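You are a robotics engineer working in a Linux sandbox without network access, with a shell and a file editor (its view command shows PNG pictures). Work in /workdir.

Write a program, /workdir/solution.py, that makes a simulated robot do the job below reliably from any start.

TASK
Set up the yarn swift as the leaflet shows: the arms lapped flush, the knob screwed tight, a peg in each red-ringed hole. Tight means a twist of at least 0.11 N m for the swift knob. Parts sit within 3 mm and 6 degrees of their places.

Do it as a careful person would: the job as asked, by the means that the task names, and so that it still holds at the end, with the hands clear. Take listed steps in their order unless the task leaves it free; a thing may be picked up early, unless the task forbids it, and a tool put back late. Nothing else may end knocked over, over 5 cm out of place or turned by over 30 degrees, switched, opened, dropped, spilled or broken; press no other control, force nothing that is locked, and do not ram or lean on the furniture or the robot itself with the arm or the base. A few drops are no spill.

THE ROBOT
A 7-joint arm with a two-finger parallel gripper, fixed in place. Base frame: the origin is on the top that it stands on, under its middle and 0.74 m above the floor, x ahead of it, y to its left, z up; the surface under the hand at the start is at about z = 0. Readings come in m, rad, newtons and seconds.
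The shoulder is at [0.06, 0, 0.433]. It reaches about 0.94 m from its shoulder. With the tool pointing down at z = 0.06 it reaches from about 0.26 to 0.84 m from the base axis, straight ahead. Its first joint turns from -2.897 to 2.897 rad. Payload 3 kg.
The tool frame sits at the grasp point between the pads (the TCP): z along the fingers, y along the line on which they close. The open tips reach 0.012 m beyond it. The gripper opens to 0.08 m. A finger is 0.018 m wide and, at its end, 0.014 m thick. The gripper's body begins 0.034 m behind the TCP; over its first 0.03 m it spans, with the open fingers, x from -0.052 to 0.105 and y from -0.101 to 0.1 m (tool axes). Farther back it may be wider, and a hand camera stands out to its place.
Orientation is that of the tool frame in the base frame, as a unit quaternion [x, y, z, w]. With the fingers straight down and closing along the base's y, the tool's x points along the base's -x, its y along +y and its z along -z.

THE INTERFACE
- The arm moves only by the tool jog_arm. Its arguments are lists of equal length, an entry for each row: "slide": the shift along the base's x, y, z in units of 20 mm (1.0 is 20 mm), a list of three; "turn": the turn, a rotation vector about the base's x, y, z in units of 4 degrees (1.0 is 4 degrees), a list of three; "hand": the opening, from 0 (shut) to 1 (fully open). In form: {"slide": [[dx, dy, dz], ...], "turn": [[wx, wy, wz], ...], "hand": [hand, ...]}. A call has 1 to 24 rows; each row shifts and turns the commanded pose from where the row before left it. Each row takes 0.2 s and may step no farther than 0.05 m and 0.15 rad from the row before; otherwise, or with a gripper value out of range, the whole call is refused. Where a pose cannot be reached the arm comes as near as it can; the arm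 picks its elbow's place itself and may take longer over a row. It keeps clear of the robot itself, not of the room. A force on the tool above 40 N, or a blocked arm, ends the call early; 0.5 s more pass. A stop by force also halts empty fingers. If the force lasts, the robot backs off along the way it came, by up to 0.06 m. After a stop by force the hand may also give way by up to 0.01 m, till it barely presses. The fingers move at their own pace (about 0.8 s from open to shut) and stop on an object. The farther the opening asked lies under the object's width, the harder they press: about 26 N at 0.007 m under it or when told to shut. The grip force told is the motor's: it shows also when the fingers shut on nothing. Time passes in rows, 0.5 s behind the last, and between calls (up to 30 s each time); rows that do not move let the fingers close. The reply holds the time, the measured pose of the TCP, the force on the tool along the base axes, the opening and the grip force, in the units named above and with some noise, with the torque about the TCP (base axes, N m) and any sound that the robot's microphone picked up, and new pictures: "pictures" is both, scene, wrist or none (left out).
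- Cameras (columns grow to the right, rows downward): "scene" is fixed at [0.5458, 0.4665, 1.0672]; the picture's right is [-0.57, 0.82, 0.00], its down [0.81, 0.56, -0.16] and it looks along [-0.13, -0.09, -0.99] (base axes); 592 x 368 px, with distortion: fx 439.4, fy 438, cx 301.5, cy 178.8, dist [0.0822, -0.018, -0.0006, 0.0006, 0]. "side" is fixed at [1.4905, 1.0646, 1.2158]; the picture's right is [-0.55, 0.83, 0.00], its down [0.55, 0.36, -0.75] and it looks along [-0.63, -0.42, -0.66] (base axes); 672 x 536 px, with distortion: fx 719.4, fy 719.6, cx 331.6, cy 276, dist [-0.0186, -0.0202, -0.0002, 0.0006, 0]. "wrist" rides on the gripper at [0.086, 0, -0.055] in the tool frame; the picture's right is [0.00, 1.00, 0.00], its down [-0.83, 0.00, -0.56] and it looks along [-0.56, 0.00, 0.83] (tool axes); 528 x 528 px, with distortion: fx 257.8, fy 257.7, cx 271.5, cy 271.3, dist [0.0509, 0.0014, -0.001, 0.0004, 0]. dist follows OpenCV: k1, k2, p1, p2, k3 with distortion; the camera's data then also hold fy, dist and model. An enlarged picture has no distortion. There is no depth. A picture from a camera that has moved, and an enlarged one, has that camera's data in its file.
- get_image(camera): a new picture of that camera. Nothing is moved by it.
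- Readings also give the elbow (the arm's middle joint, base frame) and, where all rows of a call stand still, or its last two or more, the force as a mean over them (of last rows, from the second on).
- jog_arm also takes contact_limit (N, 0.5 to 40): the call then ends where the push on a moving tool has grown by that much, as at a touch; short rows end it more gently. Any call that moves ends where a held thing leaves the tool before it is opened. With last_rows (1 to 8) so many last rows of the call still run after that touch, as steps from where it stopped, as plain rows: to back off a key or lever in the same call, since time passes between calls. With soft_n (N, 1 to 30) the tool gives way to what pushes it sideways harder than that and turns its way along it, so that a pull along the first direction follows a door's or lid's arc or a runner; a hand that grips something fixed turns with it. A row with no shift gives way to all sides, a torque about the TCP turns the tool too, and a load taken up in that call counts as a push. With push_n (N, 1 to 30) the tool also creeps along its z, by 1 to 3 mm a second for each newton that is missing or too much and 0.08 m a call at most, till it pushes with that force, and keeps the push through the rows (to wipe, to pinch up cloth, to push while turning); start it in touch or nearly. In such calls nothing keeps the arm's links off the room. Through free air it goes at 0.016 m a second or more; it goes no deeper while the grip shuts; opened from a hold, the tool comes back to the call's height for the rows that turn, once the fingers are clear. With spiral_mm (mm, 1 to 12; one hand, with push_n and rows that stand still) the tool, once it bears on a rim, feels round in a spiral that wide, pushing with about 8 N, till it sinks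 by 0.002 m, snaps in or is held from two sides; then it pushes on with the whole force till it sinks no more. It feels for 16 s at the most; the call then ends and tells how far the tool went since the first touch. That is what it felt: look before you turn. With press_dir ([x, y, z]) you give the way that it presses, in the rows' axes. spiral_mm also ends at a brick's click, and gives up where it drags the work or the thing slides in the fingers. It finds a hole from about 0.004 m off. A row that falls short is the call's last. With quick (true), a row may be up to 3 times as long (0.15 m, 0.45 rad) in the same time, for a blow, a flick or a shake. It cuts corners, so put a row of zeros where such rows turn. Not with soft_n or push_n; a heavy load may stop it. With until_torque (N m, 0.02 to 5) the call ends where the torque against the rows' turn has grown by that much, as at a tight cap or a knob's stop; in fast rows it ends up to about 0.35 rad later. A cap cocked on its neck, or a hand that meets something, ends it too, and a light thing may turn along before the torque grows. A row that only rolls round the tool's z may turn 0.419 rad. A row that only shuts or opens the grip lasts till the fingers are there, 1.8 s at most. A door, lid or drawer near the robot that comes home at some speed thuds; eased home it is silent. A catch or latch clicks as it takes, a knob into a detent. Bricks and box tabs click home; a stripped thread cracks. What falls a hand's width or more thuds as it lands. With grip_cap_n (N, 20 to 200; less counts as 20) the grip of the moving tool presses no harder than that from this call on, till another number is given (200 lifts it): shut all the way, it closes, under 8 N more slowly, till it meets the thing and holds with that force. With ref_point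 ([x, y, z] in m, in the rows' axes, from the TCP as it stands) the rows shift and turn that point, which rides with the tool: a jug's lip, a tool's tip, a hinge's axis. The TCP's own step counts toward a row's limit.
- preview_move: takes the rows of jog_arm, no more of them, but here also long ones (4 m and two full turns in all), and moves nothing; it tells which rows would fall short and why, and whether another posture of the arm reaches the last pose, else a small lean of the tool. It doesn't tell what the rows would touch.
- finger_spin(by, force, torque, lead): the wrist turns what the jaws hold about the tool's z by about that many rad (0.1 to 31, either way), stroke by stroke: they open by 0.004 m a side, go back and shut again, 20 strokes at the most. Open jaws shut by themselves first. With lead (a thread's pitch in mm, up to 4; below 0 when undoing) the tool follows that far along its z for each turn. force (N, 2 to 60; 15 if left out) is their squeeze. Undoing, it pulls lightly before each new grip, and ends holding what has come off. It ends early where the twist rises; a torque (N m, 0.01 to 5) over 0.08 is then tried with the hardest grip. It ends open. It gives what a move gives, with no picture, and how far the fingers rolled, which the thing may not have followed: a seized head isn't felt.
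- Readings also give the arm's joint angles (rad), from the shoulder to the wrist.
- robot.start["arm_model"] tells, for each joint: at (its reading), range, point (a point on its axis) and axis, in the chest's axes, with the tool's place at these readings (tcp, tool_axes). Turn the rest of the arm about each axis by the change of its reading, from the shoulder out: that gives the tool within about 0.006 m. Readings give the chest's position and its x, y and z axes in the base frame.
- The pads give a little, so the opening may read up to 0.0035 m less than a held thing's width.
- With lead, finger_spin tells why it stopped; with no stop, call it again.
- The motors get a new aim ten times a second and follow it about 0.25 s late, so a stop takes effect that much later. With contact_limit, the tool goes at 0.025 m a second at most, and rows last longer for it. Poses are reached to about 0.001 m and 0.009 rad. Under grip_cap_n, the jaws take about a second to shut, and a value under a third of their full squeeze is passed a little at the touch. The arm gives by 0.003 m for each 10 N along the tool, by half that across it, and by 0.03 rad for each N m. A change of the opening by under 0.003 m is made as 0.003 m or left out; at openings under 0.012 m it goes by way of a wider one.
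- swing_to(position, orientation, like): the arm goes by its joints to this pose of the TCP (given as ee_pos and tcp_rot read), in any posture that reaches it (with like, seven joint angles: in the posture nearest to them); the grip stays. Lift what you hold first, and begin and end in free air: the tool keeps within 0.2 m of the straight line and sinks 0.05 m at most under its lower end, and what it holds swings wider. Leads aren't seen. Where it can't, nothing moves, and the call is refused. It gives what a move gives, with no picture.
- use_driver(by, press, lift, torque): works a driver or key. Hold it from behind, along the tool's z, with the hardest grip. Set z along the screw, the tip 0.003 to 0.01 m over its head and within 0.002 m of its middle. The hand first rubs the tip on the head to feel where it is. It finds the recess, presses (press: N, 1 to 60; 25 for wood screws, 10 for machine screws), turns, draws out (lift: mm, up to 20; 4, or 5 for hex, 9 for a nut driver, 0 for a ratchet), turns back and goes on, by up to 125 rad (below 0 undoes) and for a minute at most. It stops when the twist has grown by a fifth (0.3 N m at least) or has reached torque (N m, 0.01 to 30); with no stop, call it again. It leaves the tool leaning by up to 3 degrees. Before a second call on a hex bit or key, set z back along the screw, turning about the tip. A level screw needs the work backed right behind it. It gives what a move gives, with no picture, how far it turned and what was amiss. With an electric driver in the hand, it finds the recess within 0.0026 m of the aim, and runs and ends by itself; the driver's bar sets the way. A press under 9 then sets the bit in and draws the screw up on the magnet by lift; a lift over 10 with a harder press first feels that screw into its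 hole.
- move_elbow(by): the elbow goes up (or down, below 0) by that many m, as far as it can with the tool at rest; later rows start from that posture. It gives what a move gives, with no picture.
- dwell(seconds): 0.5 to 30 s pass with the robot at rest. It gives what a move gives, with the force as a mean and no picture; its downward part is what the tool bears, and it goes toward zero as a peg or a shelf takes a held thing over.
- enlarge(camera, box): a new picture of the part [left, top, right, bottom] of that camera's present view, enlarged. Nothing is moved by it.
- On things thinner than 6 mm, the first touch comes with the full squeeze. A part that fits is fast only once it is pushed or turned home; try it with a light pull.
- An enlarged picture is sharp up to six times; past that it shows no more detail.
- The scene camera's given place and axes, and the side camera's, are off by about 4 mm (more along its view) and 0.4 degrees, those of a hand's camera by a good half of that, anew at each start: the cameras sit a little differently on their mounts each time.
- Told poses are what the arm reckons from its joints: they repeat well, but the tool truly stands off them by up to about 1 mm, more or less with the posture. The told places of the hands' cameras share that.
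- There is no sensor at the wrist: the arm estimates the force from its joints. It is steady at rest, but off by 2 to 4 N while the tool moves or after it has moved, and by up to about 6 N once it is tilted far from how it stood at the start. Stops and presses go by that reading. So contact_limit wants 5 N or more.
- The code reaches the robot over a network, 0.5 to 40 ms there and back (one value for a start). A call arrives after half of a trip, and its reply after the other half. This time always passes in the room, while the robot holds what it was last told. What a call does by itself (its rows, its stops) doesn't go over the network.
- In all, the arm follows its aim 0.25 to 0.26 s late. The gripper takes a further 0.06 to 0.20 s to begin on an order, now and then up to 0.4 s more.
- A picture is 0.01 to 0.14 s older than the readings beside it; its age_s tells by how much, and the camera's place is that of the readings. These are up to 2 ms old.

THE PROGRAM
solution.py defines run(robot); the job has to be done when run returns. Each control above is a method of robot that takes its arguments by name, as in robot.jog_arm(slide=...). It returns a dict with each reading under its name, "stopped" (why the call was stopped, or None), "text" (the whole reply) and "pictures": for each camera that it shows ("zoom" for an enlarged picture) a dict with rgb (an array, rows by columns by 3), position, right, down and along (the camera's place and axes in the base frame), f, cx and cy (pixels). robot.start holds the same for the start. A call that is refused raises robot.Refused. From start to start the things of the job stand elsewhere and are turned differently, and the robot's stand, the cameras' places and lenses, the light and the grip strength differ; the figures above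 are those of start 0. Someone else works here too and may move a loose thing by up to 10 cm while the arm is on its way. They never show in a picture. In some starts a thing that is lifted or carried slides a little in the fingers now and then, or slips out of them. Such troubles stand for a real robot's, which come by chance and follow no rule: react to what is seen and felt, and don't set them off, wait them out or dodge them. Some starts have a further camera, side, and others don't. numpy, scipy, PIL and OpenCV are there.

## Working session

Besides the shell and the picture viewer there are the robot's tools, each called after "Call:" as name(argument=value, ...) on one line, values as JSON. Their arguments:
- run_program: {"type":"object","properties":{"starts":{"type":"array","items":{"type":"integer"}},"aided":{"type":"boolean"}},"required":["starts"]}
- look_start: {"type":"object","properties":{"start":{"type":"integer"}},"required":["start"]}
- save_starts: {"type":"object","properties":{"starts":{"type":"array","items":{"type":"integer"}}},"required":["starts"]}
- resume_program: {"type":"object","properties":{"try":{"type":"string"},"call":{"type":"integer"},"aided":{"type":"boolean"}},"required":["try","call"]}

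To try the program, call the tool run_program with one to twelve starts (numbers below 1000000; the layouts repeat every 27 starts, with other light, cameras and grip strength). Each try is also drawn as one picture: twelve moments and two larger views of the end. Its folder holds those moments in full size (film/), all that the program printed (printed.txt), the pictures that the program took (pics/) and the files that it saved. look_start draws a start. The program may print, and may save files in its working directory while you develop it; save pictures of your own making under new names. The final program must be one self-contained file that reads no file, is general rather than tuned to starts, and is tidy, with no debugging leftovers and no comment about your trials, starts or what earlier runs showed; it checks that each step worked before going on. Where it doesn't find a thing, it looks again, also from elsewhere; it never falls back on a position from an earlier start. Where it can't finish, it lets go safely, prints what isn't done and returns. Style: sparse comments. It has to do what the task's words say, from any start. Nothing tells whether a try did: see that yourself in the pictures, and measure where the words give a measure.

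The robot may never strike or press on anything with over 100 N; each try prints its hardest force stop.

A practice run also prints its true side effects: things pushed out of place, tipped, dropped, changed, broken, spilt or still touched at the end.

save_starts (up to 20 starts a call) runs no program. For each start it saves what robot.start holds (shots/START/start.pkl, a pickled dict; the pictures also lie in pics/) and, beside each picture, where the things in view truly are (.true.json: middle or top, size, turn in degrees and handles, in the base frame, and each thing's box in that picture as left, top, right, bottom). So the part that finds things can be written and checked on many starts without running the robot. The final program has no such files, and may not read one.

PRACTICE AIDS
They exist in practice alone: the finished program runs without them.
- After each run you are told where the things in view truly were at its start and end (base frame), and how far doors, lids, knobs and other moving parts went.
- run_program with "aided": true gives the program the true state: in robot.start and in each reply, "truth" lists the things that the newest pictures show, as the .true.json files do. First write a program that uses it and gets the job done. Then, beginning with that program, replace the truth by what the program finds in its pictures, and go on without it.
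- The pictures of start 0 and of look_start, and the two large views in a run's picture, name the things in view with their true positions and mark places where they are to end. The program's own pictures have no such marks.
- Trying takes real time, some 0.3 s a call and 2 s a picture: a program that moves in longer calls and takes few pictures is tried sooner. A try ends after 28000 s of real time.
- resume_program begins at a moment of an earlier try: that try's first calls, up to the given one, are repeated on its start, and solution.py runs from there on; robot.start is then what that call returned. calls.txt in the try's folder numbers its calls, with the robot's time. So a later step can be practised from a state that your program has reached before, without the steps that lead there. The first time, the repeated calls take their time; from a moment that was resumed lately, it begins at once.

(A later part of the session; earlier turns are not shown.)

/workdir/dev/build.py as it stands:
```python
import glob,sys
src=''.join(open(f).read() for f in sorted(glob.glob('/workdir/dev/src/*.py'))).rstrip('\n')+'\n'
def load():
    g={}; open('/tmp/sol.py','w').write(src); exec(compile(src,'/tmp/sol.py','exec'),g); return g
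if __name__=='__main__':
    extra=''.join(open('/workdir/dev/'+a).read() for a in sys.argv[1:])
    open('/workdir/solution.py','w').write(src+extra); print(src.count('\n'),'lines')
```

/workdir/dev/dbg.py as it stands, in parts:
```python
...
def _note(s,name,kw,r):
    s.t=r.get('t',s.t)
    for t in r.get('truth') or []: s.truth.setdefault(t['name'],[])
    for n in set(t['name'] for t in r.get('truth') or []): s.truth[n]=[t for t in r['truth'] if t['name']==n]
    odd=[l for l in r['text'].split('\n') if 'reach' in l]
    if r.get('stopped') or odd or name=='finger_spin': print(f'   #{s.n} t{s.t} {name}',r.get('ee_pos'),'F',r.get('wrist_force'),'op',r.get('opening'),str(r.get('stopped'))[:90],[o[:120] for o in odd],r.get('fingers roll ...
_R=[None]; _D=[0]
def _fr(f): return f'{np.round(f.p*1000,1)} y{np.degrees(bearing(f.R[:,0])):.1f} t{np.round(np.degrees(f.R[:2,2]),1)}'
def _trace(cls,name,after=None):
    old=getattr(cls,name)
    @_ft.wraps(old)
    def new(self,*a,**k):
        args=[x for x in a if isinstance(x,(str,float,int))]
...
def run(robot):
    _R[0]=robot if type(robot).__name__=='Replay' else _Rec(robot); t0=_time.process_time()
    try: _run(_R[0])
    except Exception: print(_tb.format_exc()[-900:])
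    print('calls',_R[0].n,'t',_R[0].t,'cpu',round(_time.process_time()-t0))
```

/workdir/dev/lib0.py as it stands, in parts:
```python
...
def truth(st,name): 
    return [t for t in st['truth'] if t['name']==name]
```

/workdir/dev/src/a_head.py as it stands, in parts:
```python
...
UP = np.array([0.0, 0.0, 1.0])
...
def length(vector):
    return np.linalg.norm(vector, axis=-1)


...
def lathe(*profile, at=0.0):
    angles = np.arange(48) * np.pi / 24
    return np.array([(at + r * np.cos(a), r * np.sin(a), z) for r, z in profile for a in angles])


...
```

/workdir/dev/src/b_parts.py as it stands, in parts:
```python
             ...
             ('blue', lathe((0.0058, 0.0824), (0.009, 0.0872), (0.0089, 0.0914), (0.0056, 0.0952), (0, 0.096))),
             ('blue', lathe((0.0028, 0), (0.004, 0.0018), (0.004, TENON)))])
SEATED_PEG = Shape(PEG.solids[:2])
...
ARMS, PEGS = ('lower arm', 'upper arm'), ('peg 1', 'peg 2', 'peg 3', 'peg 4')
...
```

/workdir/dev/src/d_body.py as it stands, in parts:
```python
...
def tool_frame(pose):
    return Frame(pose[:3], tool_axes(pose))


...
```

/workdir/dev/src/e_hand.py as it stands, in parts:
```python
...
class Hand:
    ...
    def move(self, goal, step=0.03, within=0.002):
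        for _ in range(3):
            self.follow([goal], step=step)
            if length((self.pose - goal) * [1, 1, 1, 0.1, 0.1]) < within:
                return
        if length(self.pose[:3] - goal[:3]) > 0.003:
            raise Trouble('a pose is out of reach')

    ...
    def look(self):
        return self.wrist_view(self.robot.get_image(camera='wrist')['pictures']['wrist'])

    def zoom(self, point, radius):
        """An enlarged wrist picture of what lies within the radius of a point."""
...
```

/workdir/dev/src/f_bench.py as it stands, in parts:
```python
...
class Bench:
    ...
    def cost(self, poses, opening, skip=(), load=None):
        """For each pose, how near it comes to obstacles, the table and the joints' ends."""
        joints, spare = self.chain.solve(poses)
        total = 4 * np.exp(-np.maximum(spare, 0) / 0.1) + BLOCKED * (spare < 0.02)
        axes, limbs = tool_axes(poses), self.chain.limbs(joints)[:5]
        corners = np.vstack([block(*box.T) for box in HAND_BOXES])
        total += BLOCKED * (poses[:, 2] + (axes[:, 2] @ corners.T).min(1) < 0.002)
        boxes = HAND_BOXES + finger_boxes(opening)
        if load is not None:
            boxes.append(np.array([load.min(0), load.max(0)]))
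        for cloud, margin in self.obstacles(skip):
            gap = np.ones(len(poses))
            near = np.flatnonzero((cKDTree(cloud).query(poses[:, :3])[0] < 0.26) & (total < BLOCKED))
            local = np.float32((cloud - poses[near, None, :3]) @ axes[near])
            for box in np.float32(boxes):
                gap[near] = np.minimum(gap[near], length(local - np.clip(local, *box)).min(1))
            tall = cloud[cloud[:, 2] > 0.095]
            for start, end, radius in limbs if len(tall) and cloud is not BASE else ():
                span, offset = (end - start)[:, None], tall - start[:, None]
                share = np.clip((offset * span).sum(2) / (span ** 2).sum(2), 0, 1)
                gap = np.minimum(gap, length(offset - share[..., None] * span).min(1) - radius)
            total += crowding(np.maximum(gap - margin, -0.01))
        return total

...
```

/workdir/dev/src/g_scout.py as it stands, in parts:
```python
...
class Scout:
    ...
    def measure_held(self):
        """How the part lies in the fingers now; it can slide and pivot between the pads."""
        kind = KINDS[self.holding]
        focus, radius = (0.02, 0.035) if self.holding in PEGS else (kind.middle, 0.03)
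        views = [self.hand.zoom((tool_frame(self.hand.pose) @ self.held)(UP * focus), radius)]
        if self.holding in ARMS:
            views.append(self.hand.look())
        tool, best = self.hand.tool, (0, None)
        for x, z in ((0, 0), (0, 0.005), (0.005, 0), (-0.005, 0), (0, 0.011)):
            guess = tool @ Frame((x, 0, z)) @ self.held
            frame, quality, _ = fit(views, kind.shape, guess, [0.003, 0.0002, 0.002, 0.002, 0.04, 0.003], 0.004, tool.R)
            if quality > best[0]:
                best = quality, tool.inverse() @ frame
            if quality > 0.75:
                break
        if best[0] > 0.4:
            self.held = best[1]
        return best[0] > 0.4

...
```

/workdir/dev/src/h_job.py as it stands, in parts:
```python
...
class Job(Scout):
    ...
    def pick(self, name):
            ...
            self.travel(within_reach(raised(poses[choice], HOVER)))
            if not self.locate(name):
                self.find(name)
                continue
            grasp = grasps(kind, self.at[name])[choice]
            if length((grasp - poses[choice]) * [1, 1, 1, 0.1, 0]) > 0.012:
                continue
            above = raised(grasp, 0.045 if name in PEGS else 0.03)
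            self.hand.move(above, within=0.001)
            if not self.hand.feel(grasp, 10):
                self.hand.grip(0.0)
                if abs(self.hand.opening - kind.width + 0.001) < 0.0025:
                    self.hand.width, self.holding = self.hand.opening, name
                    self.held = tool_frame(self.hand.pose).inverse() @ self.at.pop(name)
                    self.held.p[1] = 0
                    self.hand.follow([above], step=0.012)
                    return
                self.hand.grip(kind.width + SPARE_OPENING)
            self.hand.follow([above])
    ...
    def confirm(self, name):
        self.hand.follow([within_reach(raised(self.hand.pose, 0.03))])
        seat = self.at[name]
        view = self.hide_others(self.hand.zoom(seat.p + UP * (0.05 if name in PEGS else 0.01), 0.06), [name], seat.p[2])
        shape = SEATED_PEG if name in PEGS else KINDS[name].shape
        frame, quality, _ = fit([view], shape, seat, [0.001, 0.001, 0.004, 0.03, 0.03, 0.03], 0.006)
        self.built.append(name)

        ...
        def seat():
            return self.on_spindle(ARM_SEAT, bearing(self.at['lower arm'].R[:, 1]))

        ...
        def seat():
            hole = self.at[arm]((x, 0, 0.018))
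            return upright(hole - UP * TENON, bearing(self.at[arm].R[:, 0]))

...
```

```bash
cd /workdir; ls -la runs/014_start0 | head; sed -n 13,75p runs/014_start0/printed.txt | cut -c1-230; cd dev; python3 rp.py 014 151 173 184 193 195 204 >/dev/null
```

```text
total 17480
drwxr-xr-x  4 agent agent     4096 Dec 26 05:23 .
drwxr-xr-x 15 agent agent     4096 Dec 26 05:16 ..
-rw-r--r--  1 agent agent     3983 Jan  1  1970 calls.txt
drwxr-xr-x  2 agent agent     4096 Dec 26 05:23 film
-rw-r--r--  1 agent agent  1350555 Jan  1  1970 film.png
-rw-r--r--  1 agent agent 16450850 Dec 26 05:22 log.pkl
drwxr-xr-x  2 agent agent     4096 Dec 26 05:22 pics
-rw-r--r--  1 agent agent     7718 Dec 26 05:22 printed.txt
-rw-r--r--  1 agent agent    62260 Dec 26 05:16 solution.py
    fixtures [(316, array([ 0.46, -0.06,  0.12])), (111, array([-0.13,  0.42,  0.06]))] q[0.78]
 > calibrate[] #5 t7.0
calibrate[] #19 ->  [-0.9897 -1.3818 -1.3439] [-0.001   0.0042  0.0058] scene [-0.522  -0.4021  0.    ] [271.5 419.6   0. ] y0.0 t[0. 0.] truth [0.271, 0.42, 0.041] y-177.0 t0 q[0.92]
plan_cross[] #19 ->  15 knob 0.3
> fit_ring[] #19 t34.1
 > pick['ring'] #19 t34.1
  locate['ring'] #21 -> True [297.7 211.2   0. ] y0.0 t[0. 0.] truth [0.298, 0.211, 0.005] y130.0 t0 q[0.91] pose [0.2954 0.2115 0.0989 2.6158 0.0053] q3 -0.148
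  locate['ring'] #30 -> False [297.7 211.2   0. ] y0.0 t[0. 0.] truth [0.28, 0.288, 0.005] y132.0 t0 q[0.0] pose [ 0.2981  0.2119  0.099   2.6157 -0.001 ] q3 -0.11
  > find['ring'] #30 t53.0
  locate['ring'] #36 -> True [279.2 288.    0. ] y0.0 t[0. 0.] truth [0.28, 0.288, 0.005] y132.0 t0 q[0.97] pose [ 0.2846  0.2859  0.1004  2.6141 -0.2969] q3 0.284
 > insert[0.042, 0.004] #41 t70.9
  measure_held[] #44 -> True [ 0.4 -0.4 16.3] up [-17.1  -0. ] q[0.76] pose [ 0.276   0.4199  0.1123  3.1439 -0.3112] q3 0.19
  measure_foot[] #45 -> True [271.  420.1   0. ] y0.0 t[0. 0.] truth [0.271, 0.42, 0.041] y-177.0 t0 q[0.97]
   #47 t80.4 jog_arm [0.2757, 0.4204, 0.0561] F [0.7, -1.9, -0.2] op 0.0382 stopped in row 14: the force on the tool changed by as much as was asked; the commanded po []  
 > release[] #47 t80.4
 confirm['ring'] #52 ->  [271.  420.1  40. ] y0.0 t[0. 0.] truth [0.272, 0.421, 0.045] y163.0 t0 q[0.76]
> lay_lower_arm[] #52 t85.1
 > pick['lower arm'] #52 t85.1
  locate['lower arm'] #55 -> True [557.8 276.6   0. ] y110.0 t[0. 0.] truth [0.558, 0.277, 0.009] y110.0 t0 q[0.99, 0.63, 0.91, 0.61, 0.53, 0.62, 0.5] pose [0.5442 0.3067 0.0991 1.9118 0.0012] q3 -0.269
 > insert[0.033, 0.003] #60 t98.4
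  measure_held[] #64 -> True [32.5 -0.5 14.8] up [ 0.2 -0. ] q[0.85] pose [ 0.3033  0.4289  0.1107  0.2606 -0.004 ] q3 -0.483
  measure_foot[] #65 -> True [271.2 419.6   0. ] y0.0 t[0. 0.] truth [0.271, 0.42, 0.041] y-177.0 t0 q[1.0]
   #69 t112.1 jog_arm [0.3029, 0.428, 0.0635] F [0.4, 0.1, 1.3] op 0.03 stopped in row 12: the force on the tool changed by as much as was asked; the commanded po []  
 > release[] #69 t112.1
 confirm['lower arm'] #74 ->  [271.2 419.6  49. ] y15.0 t[0. 0.] truth [0.271, 0.419, 0.058] y15.0 t0 q[0.96]
> lay_upper_arm[] #74 t116.9
 > pick['upper arm'] #74 t116.9
  locate['upper arm'] #77 -> True [714.4 339.2   0. ] y104.1 t[0. 0.] truth [0.714, 0.339, 0.009] y-76.0 t180 q[1.0, 0.55, 0.65, 0.65, 0.7, 0.97, 0.73] pose [0.703  0.3717 0.0994 1.809  0.0056] q3 -0.272
 > insert[0.033, 0.003] #82 t130.8
  measure_held[] #85 -> True [33.3 -0.4 15.5] up [ 0.1 -0. ] q[0.9] pose [ 0.2631  0.4528  0.1113  1.8346 -0.0004] q3 -0.206
  measure_foot[] #86 -> True [271.2 420.    0. ] y0.0 t[0. 0.] truth [0.271, 0.42, 0.041] y-177.0 t0 q[1.0]
  measure_cross['lower arm'] #87 -> True [272.2 420.3  47.3] y14.9 t[ 0.2 -1. ] truth [0.272, 0.42, 0.105] y-75.0 t180 q[0.93]
   #91 t143.4 jog_arm [0.2626, 0.4523, 0.0642] F [1.5, 0.2, -0.2] op 0.03 stopped in row 12: the force on the tool changed by as much as was asked; the commanded po []  
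 > release[] #91 t143.4
 confirm['upper arm'] #96 ->  [271.2 420.   49. ] y104.9 t[0. 0.] truth [0.271, 0.42, 0.058] y15.0 t0 q[0.96]
> screw_knob[] #96 t148.2
 > pick['knob'] #96 t148.2
  locate['knob'] #99 -> True [ 75.5 480.2   0. ] y0.0 t[0. 0.] truth [0.075, 0.481, 0.014] y54.0 t0 q[1.0] pose [ 0.0706  0.4797  0.105   4.7152 -0.0028] q3 0.222
 > insert[0.006699999999999998, 0.003] #104 t164.2
  measure_held[] #106 -> True [ 0.2 -0.4 19.8] up [ 0.2 -0. ] q[0.91] pose [0.2712 0.4196 0.1157 4.1871 0.0017] q3 0.148
  measure_foot[] #107 -> True [271.5 420.    0. ] y0.0 t[0. 0.] truth [0.271, 0.42, 0.041] y-177.0 t0 q[0.85]
   #111 t173.1 jog_arm [0.2712, 0.4192, 0.0958] F [1.0, -1.0, 0.7] op 0.0333 stopped in row 4: the force on the tool changed by as much as was asked; the commanded pos []  
   #112 t240.7 finger_spin [0.2713, 0.4203, 0.0913] F [1.2, -1.2, -0.2] op 0.051 None [] 21.118 
   #113 t303.5 finger_spin [0.2709, 0.4212, 0.0883] F [0.7, -1.7, -0.9] op 0.0505 None [] 15.882 
   #114 t326.5 finger_spin [0.2711, 0.4207, 0.0878] F [1.8, -1.2, -1.2] op 0.0507 the twist at the wrist rose to the torque asked for [] 0.471 
 > release[] #114 t326.5
 confirm['knob'] #119 ->  [271.5 420.   68. ] y0.0 t[0. 0.] truth [0.271, 0.42, 0.082] y23.0 t0 q[0.97]
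> set_peg['lower arm', -0.14] #119 t331.5
 > pick['peg 4'] #119 t331.5
  locate['peg 4'] #121 -> True [206.4 299.5   9. ] y-0.0 t[0. 0.] truth [0.207, 0.3, 0.057] y-180.0 t0 q[0.87] pose [ 0.2028  0.2997  0.1628  3.4009 -0.1492] q3 1.08
 > insert[0.019, 0.003] #126 t345.9
  measure_held[] #128 -> True [12.1 -0.2 66.9] up [-9.1 -0.1] q[0.77] pose [ 0.1368  0.3836  0.1527  3.4006 -0.1526] q3 0.848
  measure_cross['lower arm'] #130 -> True [271.3 419.1  48.2] y15.1 t[0.3 0.2] truth [0.271, 0.419, 0.058] y15.0 t0 q[0.97]
 > release[] #134 t355.3
 confirm['peg 4'] #139 ->  [136.2 382.8  52. ] y15.1 t[0. 0.] truth [0.136, 0.383, 0.1] y-180.0 t0 q[0.9]
> set_peg['lower arm', 0.14] #139 t360.3
 > pick['peg 1'] #139 t360.3
  locate['peg 1'] #142 -> True [ 73.4 299.6   9. ] y-0.1 t[0. 0.] truth [0.072, 0.3, 0.057] y-180.0 t0 q[0.9] pose [0.0722 0.3242 0.162  0.2629 0.0085] q3 0.639
 > insert[0.019, 0.003] #148 t379.8
  measure_held[] #151 -> True [ 1.2 -0.  68.4] up [-0.3 -0.2] q[0.82] pose [ 0.4068  0.4565  0.1527  0.2648 -0.0022] q3 0.281
  measure_cross['lower arm'] #153 -> True [271.5 418.9  48.6] y14.8 t[-0.2 -0.2] truth [0.271, 0.419, 0.058] y15.0 t0 q[1.0]
 > release[] #157 t391.9
 confirm['peg 1'] #162 ->  [406.7 454.7  52.2] y14.8 t[0. 0.] truth [0.407, 0.456, 0.1] y179.0 t0 q[1.0]
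```

View /workdir/view/r.png

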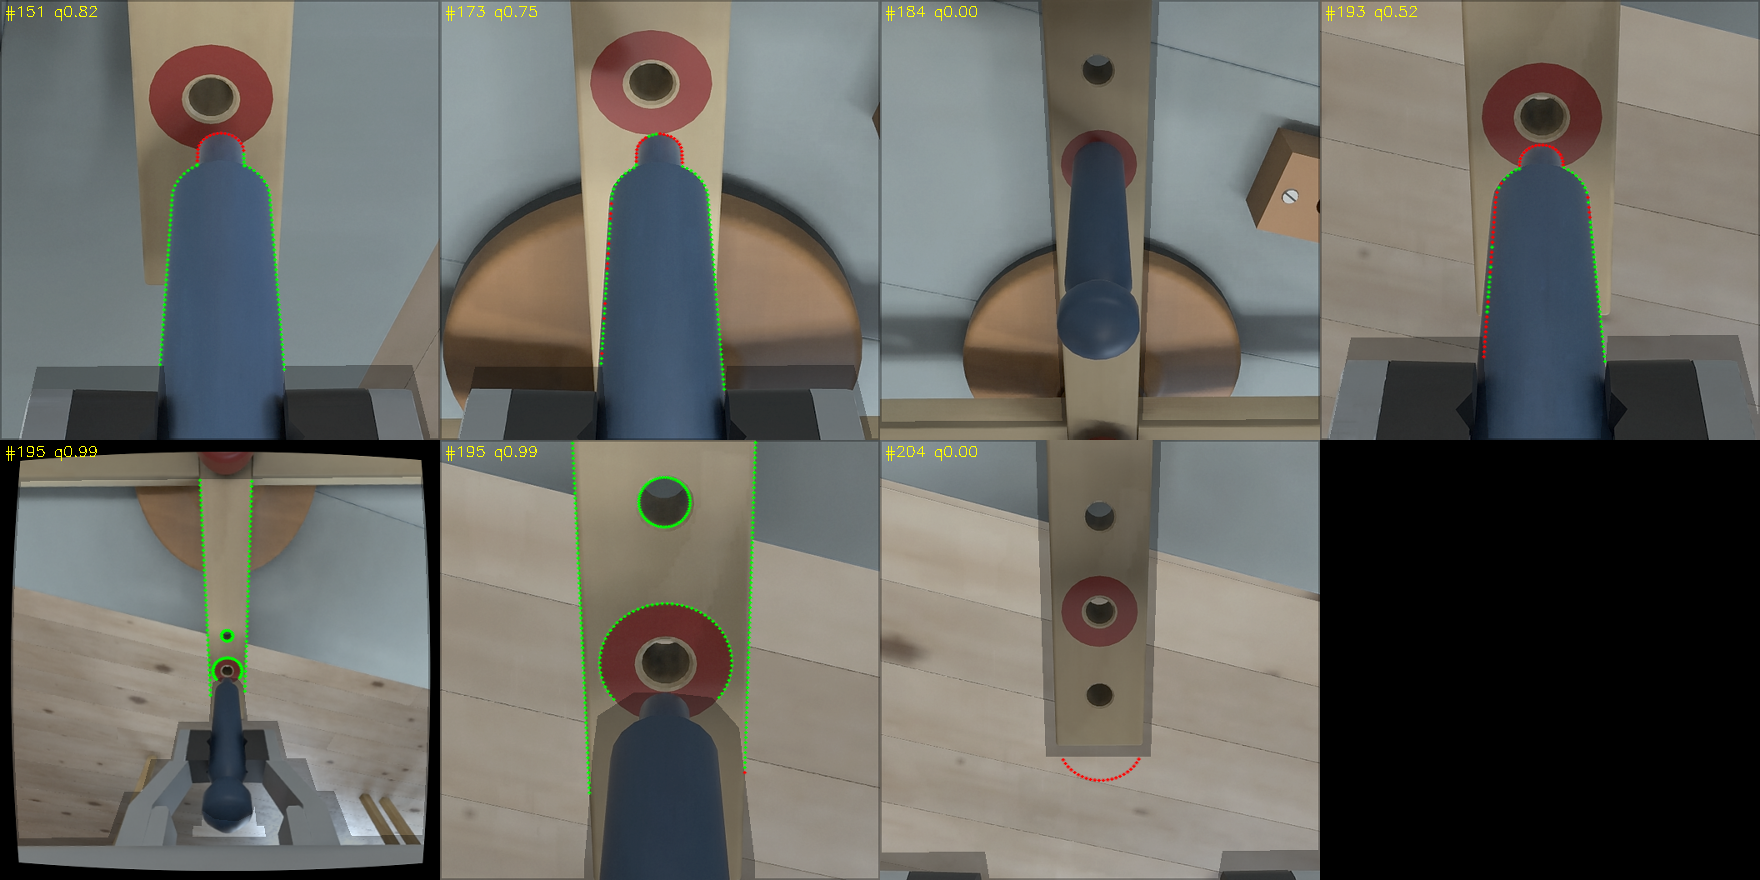

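```bash
cd /workdir/dev; python3 - <<'E'
def sub(p,a,b):
    p='src/'+p; s=open(p).read(); assert s.count(a)==1,(p,a,s.count(a)); open(p,'w').write(s.replace(a,b))
sub('b_parts.py',"('blue', lathe((0.0028, 0)","(None, lathe((0.0028, 0)")
sub('f_bench.py',"4 * np.exp(-np.maximum(spare, 0) / 0.1)","4 * np.exp(-np.maximum(spare, 0) / 0.06)")
sub('g_scout.py','''        focus, radius = (0.02, 0.035) if self.holding in PEGS else (kind.middle, 0.03)
        views = [self.hand.zoom((tool_frame(self.hand.pose) @ self.held)(UP * focus), radius)]
''','''        part = tool_frame(self.hand.pose) @ self.held
        views = [self.hand.zoom(part(UP * z), 0.03) for z in ((0.025, 0.083) if self.holding in PEGS else [kind.middle])]
''')
sub('g_scout.py',"[0.003, 0.0002, 0.002, 0.002, 0.04, 0.003]","[0.003, 0.0007, 0.002, 0.004, 0.04, 0.006]")
sub('h_job.py',"[name], seat.p[2])","[name], seat.p[2] + (0.025 if name in PEGS else 0))")
sub('h_job.py','''            self.hand.move(above, within=0.001)
''','''            self.hand.move(above, within=0.001)
            self.hand.look()
''')
s=open('dbg.py').read()
s=s.replace("_R=[None]; _D=[0]","""_R=[None]; _D=[0]
_print=print
def print(*a):
    if type(_R[0]).__name__=='Replay': _print(*a)
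    else:
        with open('log.txt','a') as f: _print(*a,file=f)""")
s=s.replace("    except Exception: print(_tb.format_exc()[-900:])","""    except Exception as e:
        print(_tb.format_exc()[-700:]); _print(repr(e))
        for c in ('wrist','scene'): _R[0].get_image(camera=c)
        print([(t['name'],t['centre'],t['tilt']) for l in _R[0].truth.values() for t in l if 'lantern' not in t['name']])""")
s=s.replace("""    for t in r.get('truth') or []: s.truth.setdefault(t['name'],[])
""","""    for t in r.get('truth') or []:
        o=s.truth.get(t['name'])
        if o and t['centre'][2]<.045 and t['name'] in('thrust ring','swift knob','swift foot') and length(np.subtract(o[0]['centre'],t['centre']))>.003 and o[0]['centre'][2]<.045: print(f'   #{s.n} MOVED',t['name'],o[0]['centre'],t['centre'])
""")
open('dbg.py','w').write(s)
E
python3 build.py dbg.py
```

```text
1204 lines
```

Call:
run_program(starts=[1,2,3,4,5,6], aided=true)

```text
start 1: the program ran to its end; ended at 209 s after 150 calls; force stops 0; side effects: swift arm1 is still touched; picture: runs/015_start1/film.png
truly, at the start (base frame, m): swift foot middle [0.563, 0.069, 0.041], turned -87.0 degrees; thrust ring middle [0.653, 0.329, 0.005], turned 136.0 degrees; swift arm middle [0.346, -0.088, 0.009], turned 123.0 degrees; swift arm middle [0.265, -0.192, 0.009], turned 147.0 degrees; yarn peg middle [0.631, 0.207, 0.057], turned 45.0 degrees; yarn peg middle [0.663, 0.239, 0.057], turned 45.0 degrees; yarn peg middle [0.695, 0.271, 0.057], turned 45.0 degrees; yarn peg middle [0.726, 0.303, 0.057], turned 45.0 degrees; swift knob middle [0.717, 0.17, 0.014], turned 177.0 degrees
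truly, at the end (base frame, m): swift foot middle [0.5, 0.145, 0.041], turned -89.0 degrees; thrust ring middle [0.5, 0.146, 0.045], turned -128.0 degrees; swift arm middle [0.5, 0.145, 0.058], turned -113.0 degrees; swift arm middle [0.5, 0.145, 0.106], turned 157.0 degrees; yarn peg middle [0.631, 0.207, 0.057], turned 45.0 degrees; yarn peg middle [0.663, 0.239, 0.057], turned 45.0 degrees; yarn peg middle [0.695, 0.271, 0.057], turned 45.0 degrees; yarn peg middle [0.726, 0.303, 0.057], turned 45.0 degrees; swift knob middle [0.717, 0.17, 0.014], turned 177.0 degrees; leaflet middle [0.294, 0.321, 0.133], turned 46.0 degrees
Trouble('the upper arm would not go on')

start 2: the program ran to its end; ended at 488 s after 216 calls; force stops 0; side effects: none; picture: runs/015_start2/film.png
truly, at the start (base frame, m): swift foot middle [0.645, 0.045, 0.041], turned 77.0 degrees; thrust ring middle [0.469, -0.149, 0.005], turned 157.0 degrees; swift arm middle [0.691, -0.206, 0.009], turned 28.0 degrees; swift arm middle [0.778, -0.385, 0.009], turned -114.0 degrees; yarn peg middle [0.43, 0.065, 0.057], turned 135.0 degrees; yarn peg middle [0.398, 0.097, 0.057], turned 135.0 degrees; yarn peg middle [0.366, 0.129, 0.057], turned 135.0 degrees; yarn peg middle [0.334, 0.161, 0.057], turned 135.0 degrees; swift knob middle [0.492, -0.037, 0.014], turned -125.0 degrees; lantern cane middle [0.227, 0.326, 0.047], turned 135.0 degrees; lantern cane middle [0.254, 0.353, 0.047], turned 135.0 degrees; lantern cane middle [0.2, 0.299, 0.047], turned 135.0 degrees; lantern cane middle [0.281, 0.38, 0.047], turned 135.0 degrees; lantern cane middle [0.173, 0.272, 0.047], turned 135.0 degrees
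truly, at the end (base frame, m): swift foot middle [0.645, 0.045, 0.041], turned 76.0 degrees; thrust ring middle [0.645, 0.045, 0.045], turned 170.0 degrees; swift arm middle [0.645, 0.045, 0.058], turned 60.0 degrees; swift arm middle [0.645, 0.045, 0.058], turned -30.0 degrees; yarn peg middle [0.513, -0.163, 0.009], turned 143.0 degrees; yarn peg middle [0.713, 0.16, 0.115], turned 59.0 degrees; yarn peg middle [0.724, -0.003, 0.076], turned 67.0 degrees; yarn peg middle [0.389, 0.194, 0.009], turned 75.0 degrees; swift knob middle [0.645, 0.045, 0.082], turned -124.0 degrees

start 3: the program ran to its end; ended at 478 s after 222 calls; force stops 0; side effects: none; picture: runs/015_start3/film.png
truly, at the start (base frame, m): swift foot middle [0.484, 0.024, 0.041], turned 153.0 degrees; thrust ring middle [0.696, 0.033, 0.005], turned -50.0 degrees; swift arm middle [0.36, -0.183, 0.009], turned -31.0 degrees; swift arm middle [0.225, -0.25, 0.009], turned 140.0 degrees; yarn peg middle [0.631, 0.136, 0.057], turned 45.0 degrees; yarn peg middle [0.663, 0.168, 0.057], turned 45.0 degrees; yarn peg middle [0.695, 0.2, 0.057], turned 45.0 degrees; yarn peg middle [0.727, 0.232, 0.057], turned 45.0 degrees; swift knob middle [0.689, -0.064, 0.014], turned 159.0 degrees; leaflet middle [0.323, 0.265, 0.133], turned 56.0 degrees
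truly, at the end (base frame, m): swift foot middle [0.485, 0.023, 0.041], turned 153.0 degrees; thrust ring middle [0.485, 0.023, 0.045], turned -55.0 degrees; swift arm middle [0.484, 0.023, 0.058], turned -159.0 degrees; swift arm middle [0.485, 0.023, 0.058], turned 111.0 degrees; yarn peg middle [0.455, 0.096, 0.075], turned 18.0 degrees; yarn peg middle [0.534, -0.108, 0.1], turned -40.0 degrees; yarn peg middle [0.762, 0.122, 0.009], turned -69.0 degrees; yarn peg middle [0.353, -0.027, 0.1], turned -144.0 degrees; swift knob middle [0.485, 0.023, 0.082], turned 159.0 degrees; leaflet middle [0.323, 0.265, 0.133], turned 56.0 degrees

start 4: the program ran to its end; ended at 170 s after 109 calls; force stops 0; side effects: swift arm0 is still touched; picture: runs/015_start4/film.png
truly, at the start (base frame, m): swift foot middle [0.359, 0.358, 0.041], turned -89.0 degrees; thrust ring middle [0.347, 0.195, 0.005], turned -3.0 degrees; swift arm middle [0.63, 0.322, 0.009], turned 63.0 degrees; swift arm middle [0.818, 0.332, 0.009], turned -83.0 degrees; yarn peg middle [0.207, 0.3, 0.057], turned 180.0 degrees; yarn peg middle [0.162, 0.3, 0.057], turned 180.0 degrees; yarn peg middle [0.117, 0.3, 0.057], turned 180.0 degrees; yarn peg middle [0.072, 0.3, 0.057], turned 180.0 degrees; swift knob middle [0.406, 0.501, 0.014], turned -88.0 degrees; lantern cane middle [-0.12, 0.455, 0.047], turned 180.0 degrees; lantern cane middle [-0.12, 0.417, 0.047], turned 180.0 degrees; lantern cane middle [-0.12, 0.379, 0.047], turned 180.0 degrees; lantern cane middle [-0.12, 0.341, 0.047], turned 180.0 degrees; lantern cane middle [-0.12, 0.303, 0.047], turned 180.0 degrees; lantern cane middle [-0.12, 0.265, 0.047], turned 180.0 degrees
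truly, at the end (base frame, m): swift foot middle [0.319, 0.316, 0.041], turned -87.0 degrees; thrust ring middle [0.319, 0.316, 0.045], turned 56.0 degrees; swift arm middle [0.321, 0.33, 0.109], turned 82.0 degrees; swift arm middle [0.818, 0.332, 0.009], turned -83.0 degrees; yarn peg middle [0.207, 0.3, 0.057], turned 180.0 degrees; yarn peg middle [0.162, 0.3, 0.057], turned 180.0 degrees; yarn peg middle [0.117, 0.3, 0.057], turned 180.0 degrees; yarn peg middle [0.072, 0.3, 0.057], turned 180.0 degrees; swift knob middle [0.48, 0.51, 0.014], turned 122.0 degrees; leaflet middle [0.46, 0.021, 0.133], turned -180.0 degrees; lantern cane middle [-0.12, 0.341, 0.047], turned 180.0 degrees; lantern cane middle [-0.12, 0.379, 0.047], turned 180.0 degrees
Trouble('lost target')

start 5: the program ran to its end; ended at 461 s after 207 calls; force stops 0; side effects: none; picture: runs/015_start5/film.png
truly, at the start (base frame, m): 
truly, at the end (base frame, m): swift foot middle [0.456, 0.256, 0.041], turned -51.0 degrees; thrust ring middle [0.457, 0.256, 0.045], turned 174.0 degrees; swift arm middle [0.456, 0.256, 0.058], turned -136.0 degrees; swift arm middle [0.456, 0.256, 0.058], turned 134.0 degrees; yarn peg middle [0.356, 0.158, 0.1], turned -136.0 degrees; yarn peg middle [0.557, 0.353, 0.1], turned -165.0 degrees; yarn peg middle [0.554, 0.155, 0.1], turned -91.0 degrees; yarn peg middle [0.359, 0.356, 0.1], turned 44.0 degrees; swift knob middle [0.456, 0.256, 0.082], turned 154.0 degrees; leaflet middle [0.442, 0.025, 0.133], turned 176.0 degrees

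start 6: the program ran to its end; ended at 468 s after 223 calls; force stops 0; side effects: none; picture: runs/015_start6/film.png
truly, at the start (base frame, m): swift foot middle [0.564, 0.127, 0.041], turned -172.0 degrees; thrust ring middle [0.735, 0.036, 0.005], turned -151.0 degrees; swift arm middle [0.657, -0.177, 0.009], turned 80.0 degrees; swift arm middle [0.742, -0.364, 0.009], turned -146.0 degrees; yarn peg middle [0.43, 0.065, 0.057], turned 135.0 degrees; yarn peg middle [0.398, 0.097, 0.057], turned 135.0 degrees; yarn peg middle [0.366, 0.129, 0.057], turned 135.0 degrees; yarn peg middle [0.334, 0.161, 0.057], turned 135.0 degrees; swift knob middle [0.504, -0.079, 0.014], turned 176.0 degrees; lantern cane middle [0.227, 0.326, 0.047], turned 135.0 degrees; lantern cane middle [0.254, 0.353, 0.047], turned 135.0 degrees; lantern cane middle [0.2, 0.299, 0.047], turned 135.0 degrees; lantern cane middle [0.281, 0.38, 0.047], turned 135.0 degrees; lantern cane middle [0.173, 0.272, 0.047], turned 135.0 degrees; lantern cane middle [0.308, 0.407, 0.047], turned 135.0 degrees
truly, at the end (base frame, m): swift foot middle [0.564, 0.127, 0.041], turned -172.0 degrees; thrust ring middle [0.563, 0.128, 0.045], turned -144.0 degrees; swift arm middle [0.564, 0.128, 0.058], turned 46.0 degrees; swift arm middle [0.564, 0.128, 0.058], turned -44.0 degrees; yarn peg middle [0.497, 0.06, 0.076], turned -36.0 degrees; yarn peg middle [0.664, 0.03, 0.1], turned 135.0 degrees; yarn peg middle [0.463, 0.225, 0.1], turned 136.0 degrees; yarn peg middle [0.662, 0.228, 0.1], turned -150.0 degrees; swift knob middle [0.564, 0.127, 0.082], turned 177.0 degrees
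```

```bash
cd /workdir/runs; sh() { grep -v "^ *>" $1/log.txt | sed -e 's/stopped in row \([0-9]*\): the force on the tool changed.*/touch \1/' | cut -c1-200; }; sh 015_start1 | sed -n '13,$p' | head -42; echo; sh 015_start4 | sed -n '13,$p' | head -24
```

```text
   #7 MOVED swift foot [0.563, 0.069, 0.041] [0.5, 0.145, 0.041]
calibrate[] #33 ->  [-0.2658  1.3737  3.9226] [-0.003   0.0003  0.0029] scene [0.2334 5.4468 0.    ] [500.2 145.4   0. ] y0.0 t[0. 0.] truth [0.5, 0.145, 0.041] y-89.0 t0 q[0.14, 0.97]
plan_cross[] #33 ->  68 knob 7.7
  locate['ring'] #35 -> True [653.1 329.5   0. ] y0.0 t[0. 0.] truth [0.653, 0.329, 0.005] y136.0 t0 q[0.94] pose [ 0.6541  0.3355  0.1001 -0.7847 -0.2986] q3 -0.293
   #41 MOVED thrust ring [0.653, 0.329, 0.005] [0.653, 0.329, 0.033]
  measure_held[] #44 -> True [ 1.6  0.1 16.6] up [-17.2  -0. ] q[0.9] pose [ 0.4969  0.1423  0.1127  0.7843 -0.2997] q3 0.255
  measure_foot[] #45 -> True [500.3 145.8   0. ] y0.0 t[0. 0.] truth [0.5, 0.145, 0.041] y-89.0 t0 q[0.98]
   #49 t85.2 jog_arm [0.4976, 0.1434, 0.0572] F [-1.7, 1.1, 1.3] op 0.0385 touch 14
 confirm['ring'] #54 ->  [500.3 145.8  40. ] y0.0 t[0. 0.] truth [0.5, 0.146, 0.045] y-128.0 t0 q[0.72]
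  locate['lower arm'] #59 -> True [346.3 -87.4   0. ] y123.1 t[0. 0.] truth [0.346, -0.088, 0.009] y123.0 t0 q[0.98, 0.64, 0.92, 0.58, 0.5, 0.6, 0.47] pose [ 0.3701 -0.1143  0.0993 -0.9989  0.001 ] q3
  measure_held[] #69 -> True [32.6  0.1 14.1] up [-0.2  0.2] q[0.82] pose [ 0.5126  0.1755  0.1106  1.1749 -0.    ] q3 0.62
  measure_foot[] #70 -> True [500.3 145.7   0. ] y0.0 t[0. 0.] truth [0.5, 0.145, 0.041] y-89.0 t0 q[1.0]
   #74 t119.8 jog_arm [0.5128, 0.1756, 0.0629] F [-1.7, -0.4, 1.3] op 0.0298 touch 12
 confirm['lower arm'] #79 ->  [500.3 145.7  49. ] y67.5 t[0. 0.] truth [0.5, 0.145, 0.058] y-113.0 t0 q[0.93]
  locate['upper arm'] #82 -> True [ 264.9 -191.1    0. ] y147.3 t[0. 0.] truth [0.265, -0.192, 0.009] y147.0 t180 q[0.99, 0.55, 0.62, 0.51, 0.69, 0.94, 0.69] pose [ 0.2997 -0.2082  0.0996 -0.5777 -0.0
  measure_held[] #92 -> True [27.7  0.4 33. ] up [ 9.4 -0.2] q[0.42, 0.44, 0.43, 0.42, 0.44] pose [ 0.5306  0.1324  0.11   -0.3944  0.0055] q3 2.461
  measure_foot[] #93 -> True [500.7 145.2   0. ] y0.0 t[0. 0.] truth [0.5, 0.145, 0.041] y-89.0 t0 q[1.0]
  measure_cross['lower arm'] #94 -> True [501.  144.3  47.8] y67.2 t[-2.3  1.1] truth [0.5, 0.145, 0.058] y-113.0 t0 q[0.96]
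  measure_held[] #98 -> True [27.9  0.4 34.9] up [ 8.1 -0.3] q[0.57, 0.58, 0.57, 0.56, 0.4] pose [ 0.5308  0.1324  0.1241 -0.4005  0.1721] q3 2.382
  measure_foot[] #99 -> True [500.5 145.3   0. ] y0.0 t[0. 0.] truth [0.5, 0.145, 0.041] y-89.0 t0 q[1.0]
  measure_cross['lower arm'] #100 -> True [500.4 144.8  48.7] y67.3 t[-0.8  0.2] truth [0.5, 0.145, 0.058] y-113.0 t0 q[0.99]
   #104 t159.0 jog_arm [0.5306, 0.1322, 0.1033] F [-0.4, -1.2, -0.9] op 0.0297 touch 6
   #105 t159.9 jog_arm [0.5305, 0.1324, 0.1027] F [-1.9, 0.0, 0.6] op 0.0297 touch 2
  measure_held[] #109 -> True [28.8  0.4 34.5] up [ 6.  -0.3] q[0.53, 0.53, 0.38, 0.53, 0.37] pose [ 0.5305  0.1324  0.1262 -0.3953  0.1402] q3 2.368
  measure_foot[] #110 -> True [500.7 145.5   0. ] y0.0 t[0. 0.] truth [0.5, 0.145, 0.041] y-89.0 t0 q[0.98]
  measure_cross['lower arm'] #111 -> True [500.6 145.   48.7] y67.3 t[-0.7  0.2] truth [0.5, 0.145, 0.058] y-113.0 t0 q[0.99]
   #113 t168.8 jog_arm [0.5302, 0.133, 0.1038] F [0.7, 0.1, -0.1] op 0.0297 touch 6
   #114 t169.8 jog_arm [0.5301, 0.1329, 0.1029] F [-0.7, -0.6, -1.7] op 0.0298 touch 2
  measure_held[] #118 -> True [27.4  0.3 31.9] up [ 6.7 -0.3] q[0.49, 0.47, 0.37, 0.51, 0.38] pose [ 0.5305  0.1328  0.1271 -0.3953  0.1024] q3 2.365
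  measure_foot[] #119 -> True [500.4 145.2   0. ] y0.0 t[0. 0.] truth [0.5, 0.145, 0.041] y-89.0 t0 q[1.0]
  measure_cross['lower arm'] #120 -> True [500.3 144.7  48.8] y67.4 t[-0.8  0.2] truth [0.5, 0.145, 0.058] y-113.0 t0 q[0.99]
   #124 t180.7 jog_arm [0.5288, 0.1334, 0.0909] F [-0.3, -2.1, -2.0] op 0.0297 touch 8
   #125 t181.7 jog_arm [0.5291, 0.1331, 0.0896] F [-0.5, -0.3, -3.3] op 0.0297 touch 2
  measure_held[] #129 -> True [29.1  0.2 31.4] up [ 8.  -0.2] q[0.53, 0.48, 0.49, 0.43, 0.5] pose [ 0.5288  0.1334  0.1247 -0.3954  0.115 ] q3 2.36
  measure_foot[] #130 -> True [500.5 145.6   0. ] y0.0 t[0. 0.] truth [0.5, 0.145, 0.041] y-89.0 t0 q[1.0]
  measure_cross['lower arm'] #131 -> True [500.4 145.   48.5] y67.3 t[-0.8  0.2] truth [0.5, 0.145, 0.058] y-113.0 t0 q[0.98]
   #135 t192.9 jog_arm [0.5303, 0.133, 0.0996] F [0.2, 0.3, -2.2] op 0.0297 touch 5
   #136 t194.5 jog_arm [0.531, 0.133, 0.0883] F [-2.3, -0.2, -1.7] op 0.0298 touch 5
  measure_held[] #140 -> True [28.   0.2 29.6] up [ 8.1 -0.2] q[0.53, 0.51, 0.5, 0.56, 0.39] pose [ 0.5312  0.1322  0.1231 -0.3957  0.137 ] q3 2.353
  measure_foot[] #141 -> True [500.5 145.4   0. ] y0.0 t[0. 0.] truth [0.5, 0.145, 0.041] y-89.0 t0 q[1.0]
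  measure_cross['lower arm'] #142 -> True [500.3 144.8  48.7] y67.2 t[-0.5  0. ] truth [0.5, 0.145, 0.058] y-113.0 t0 q[0.99]
   #146 t206.4 jog_arm [0.5297, 0.1333, 0.0864] F [0.5, -0.7, -0.8] op 0.0297 touch 8

   #8 MOVED swift foot [0.359, 0.358, 0.041] [0.319, 0.316, 0.041]
calibrate[] #33 ->  [-1.7109 -2.1164 -1.4505] [-0.0037  0.0018  0.0035] scene [-4.8202 -3.7345  0.    ] [319.2 316.3   0. ] y0.0 t[0. 0.] truth [0.319, 0.316, 0.041] y-87.0 t0 q[0.24, 0.87]
plan_cross[] #33 ->  82 knob 1018.5
  locate['ring'] #36 -> True [347.7 194.6   0. ] y0.0 t[0. 0.] truth [0.347, 0.195, 0.005] y-3.0 t0 q[0.77] pose [ 0.3515  0.1847  0.1001 -1.5722  0.2952] q3 0.003
   #43 MOVED thrust ring [0.348, 0.194, 0.005] [0.347, 0.194, 0.033]
  measure_held[] #46 -> True [-1.8  0.1 16.3] up [16.8 -0. ] q[0.8] pose [ 0.3231  0.3147  0.1129 -0.528   0.2936] q3 0.072
  measure_foot[] #47 -> True [319.5 316.4   0. ] y0.0 t[0. 0.] truth [0.319, 0.316, 0.041] y-87.0 t0 q[1.0]
   #51 t92.2 jog_arm [0.3219, 0.3142, 0.0561] F [1.0, -0.6, 2.1] op 0.0392 touch 14
 confirm['ring'] #56 ->  [319.5 316.4  40. ] y0.0 t[0. 0.] truth [0.319, 0.316, 0.045] y56.0 t0 q[0.91]
 locate['knob'] #58 -> True [406.3 501.1   0. ] y0.0 t[0. 0.] truth [0.406, 0.501, 0.014] y-88.0 t0 q[1.0] pose [ 0.4113  0.4923  0.1053 -0.52    0.0014] q3 -0.223
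   #64 MOVED swift knob [0.406, 0.501, 0.014] [0.407, 0.501, 0.044]
   #65 MOVED swift knob [0.407, 0.501, 0.044] [0.459, 0.509, 0.044]
   #66 MOVED swift knob [0.459, 0.509, 0.044] [0.48, 0.511, 0.044]
   #68 MOVED swift knob [0.481, 0.51, 0.044] [0.48, 0.51, 0.014]
   #68 t122.2 jog_arm [0.4805, 0.5098, 0.02] F [0.3, 0.5, 2.8] op 0.0333 touch 10
  locate['lower arm'] #75 -> True [626.4 315.1   0. ] y62.8 t[0. 0.] truth [0.63, 0.322, 0.009] y63.0 t0 q[0.99, 0.53, 0.69, 0.54, 0.55, 0.64, 0.55] pose [0.6504 0.3451 0.0997 1.1028 0.0021] q3 0.126
  measure_held[] #85 -> True [34.1 -0.1 15.9] up [0.2 0.1] q[0.76] pose [0.3237 0.3499 0.1118 1.442  0.0017] q3 0.164
  measure_foot[] #86 -> True [319.1 316.3   0. ] y0.0 t[0. 0.] truth [0.319, 0.316, 0.041] y-87.0 t0 q[0.98]
   #90 t152.2 jog_arm [0.3238, 0.3502, 0.097] F [0.2, 0.2, 0.4] op 0.03 touch 3
   #91 t153.3 jog_arm [0.3237, 0.3505, 0.096] F [0.5, 1.1, 0.9] op 0.0297 touch 3
  measure_held[] #96 -> True [39.9 -0.1  9.7] up [-2.7  0.2] q[0.65, 0.48, 0.61, 0.65, 0.47] pose [0.3239 0.3504 0.112  1.4448 0.0038] q3 0.145
  measure_foot[] #97 -> True [318.9 316.5   0. ] y0.0 t[0. 0.] truth [0.319, 0.316, 0.041] y-87.0 t0 q[0.93]
   #101 t163.7 jog_arm [0.324, 0.356, 0.0934] F [1.5, 0.5, 1.2] op 0.03 touch 3
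   #102 t165.0 jog_arm [0.3242, 0.3555, 0.0879] F [1.1, 0.2, 1.2] op 0.0297 touch 4
```

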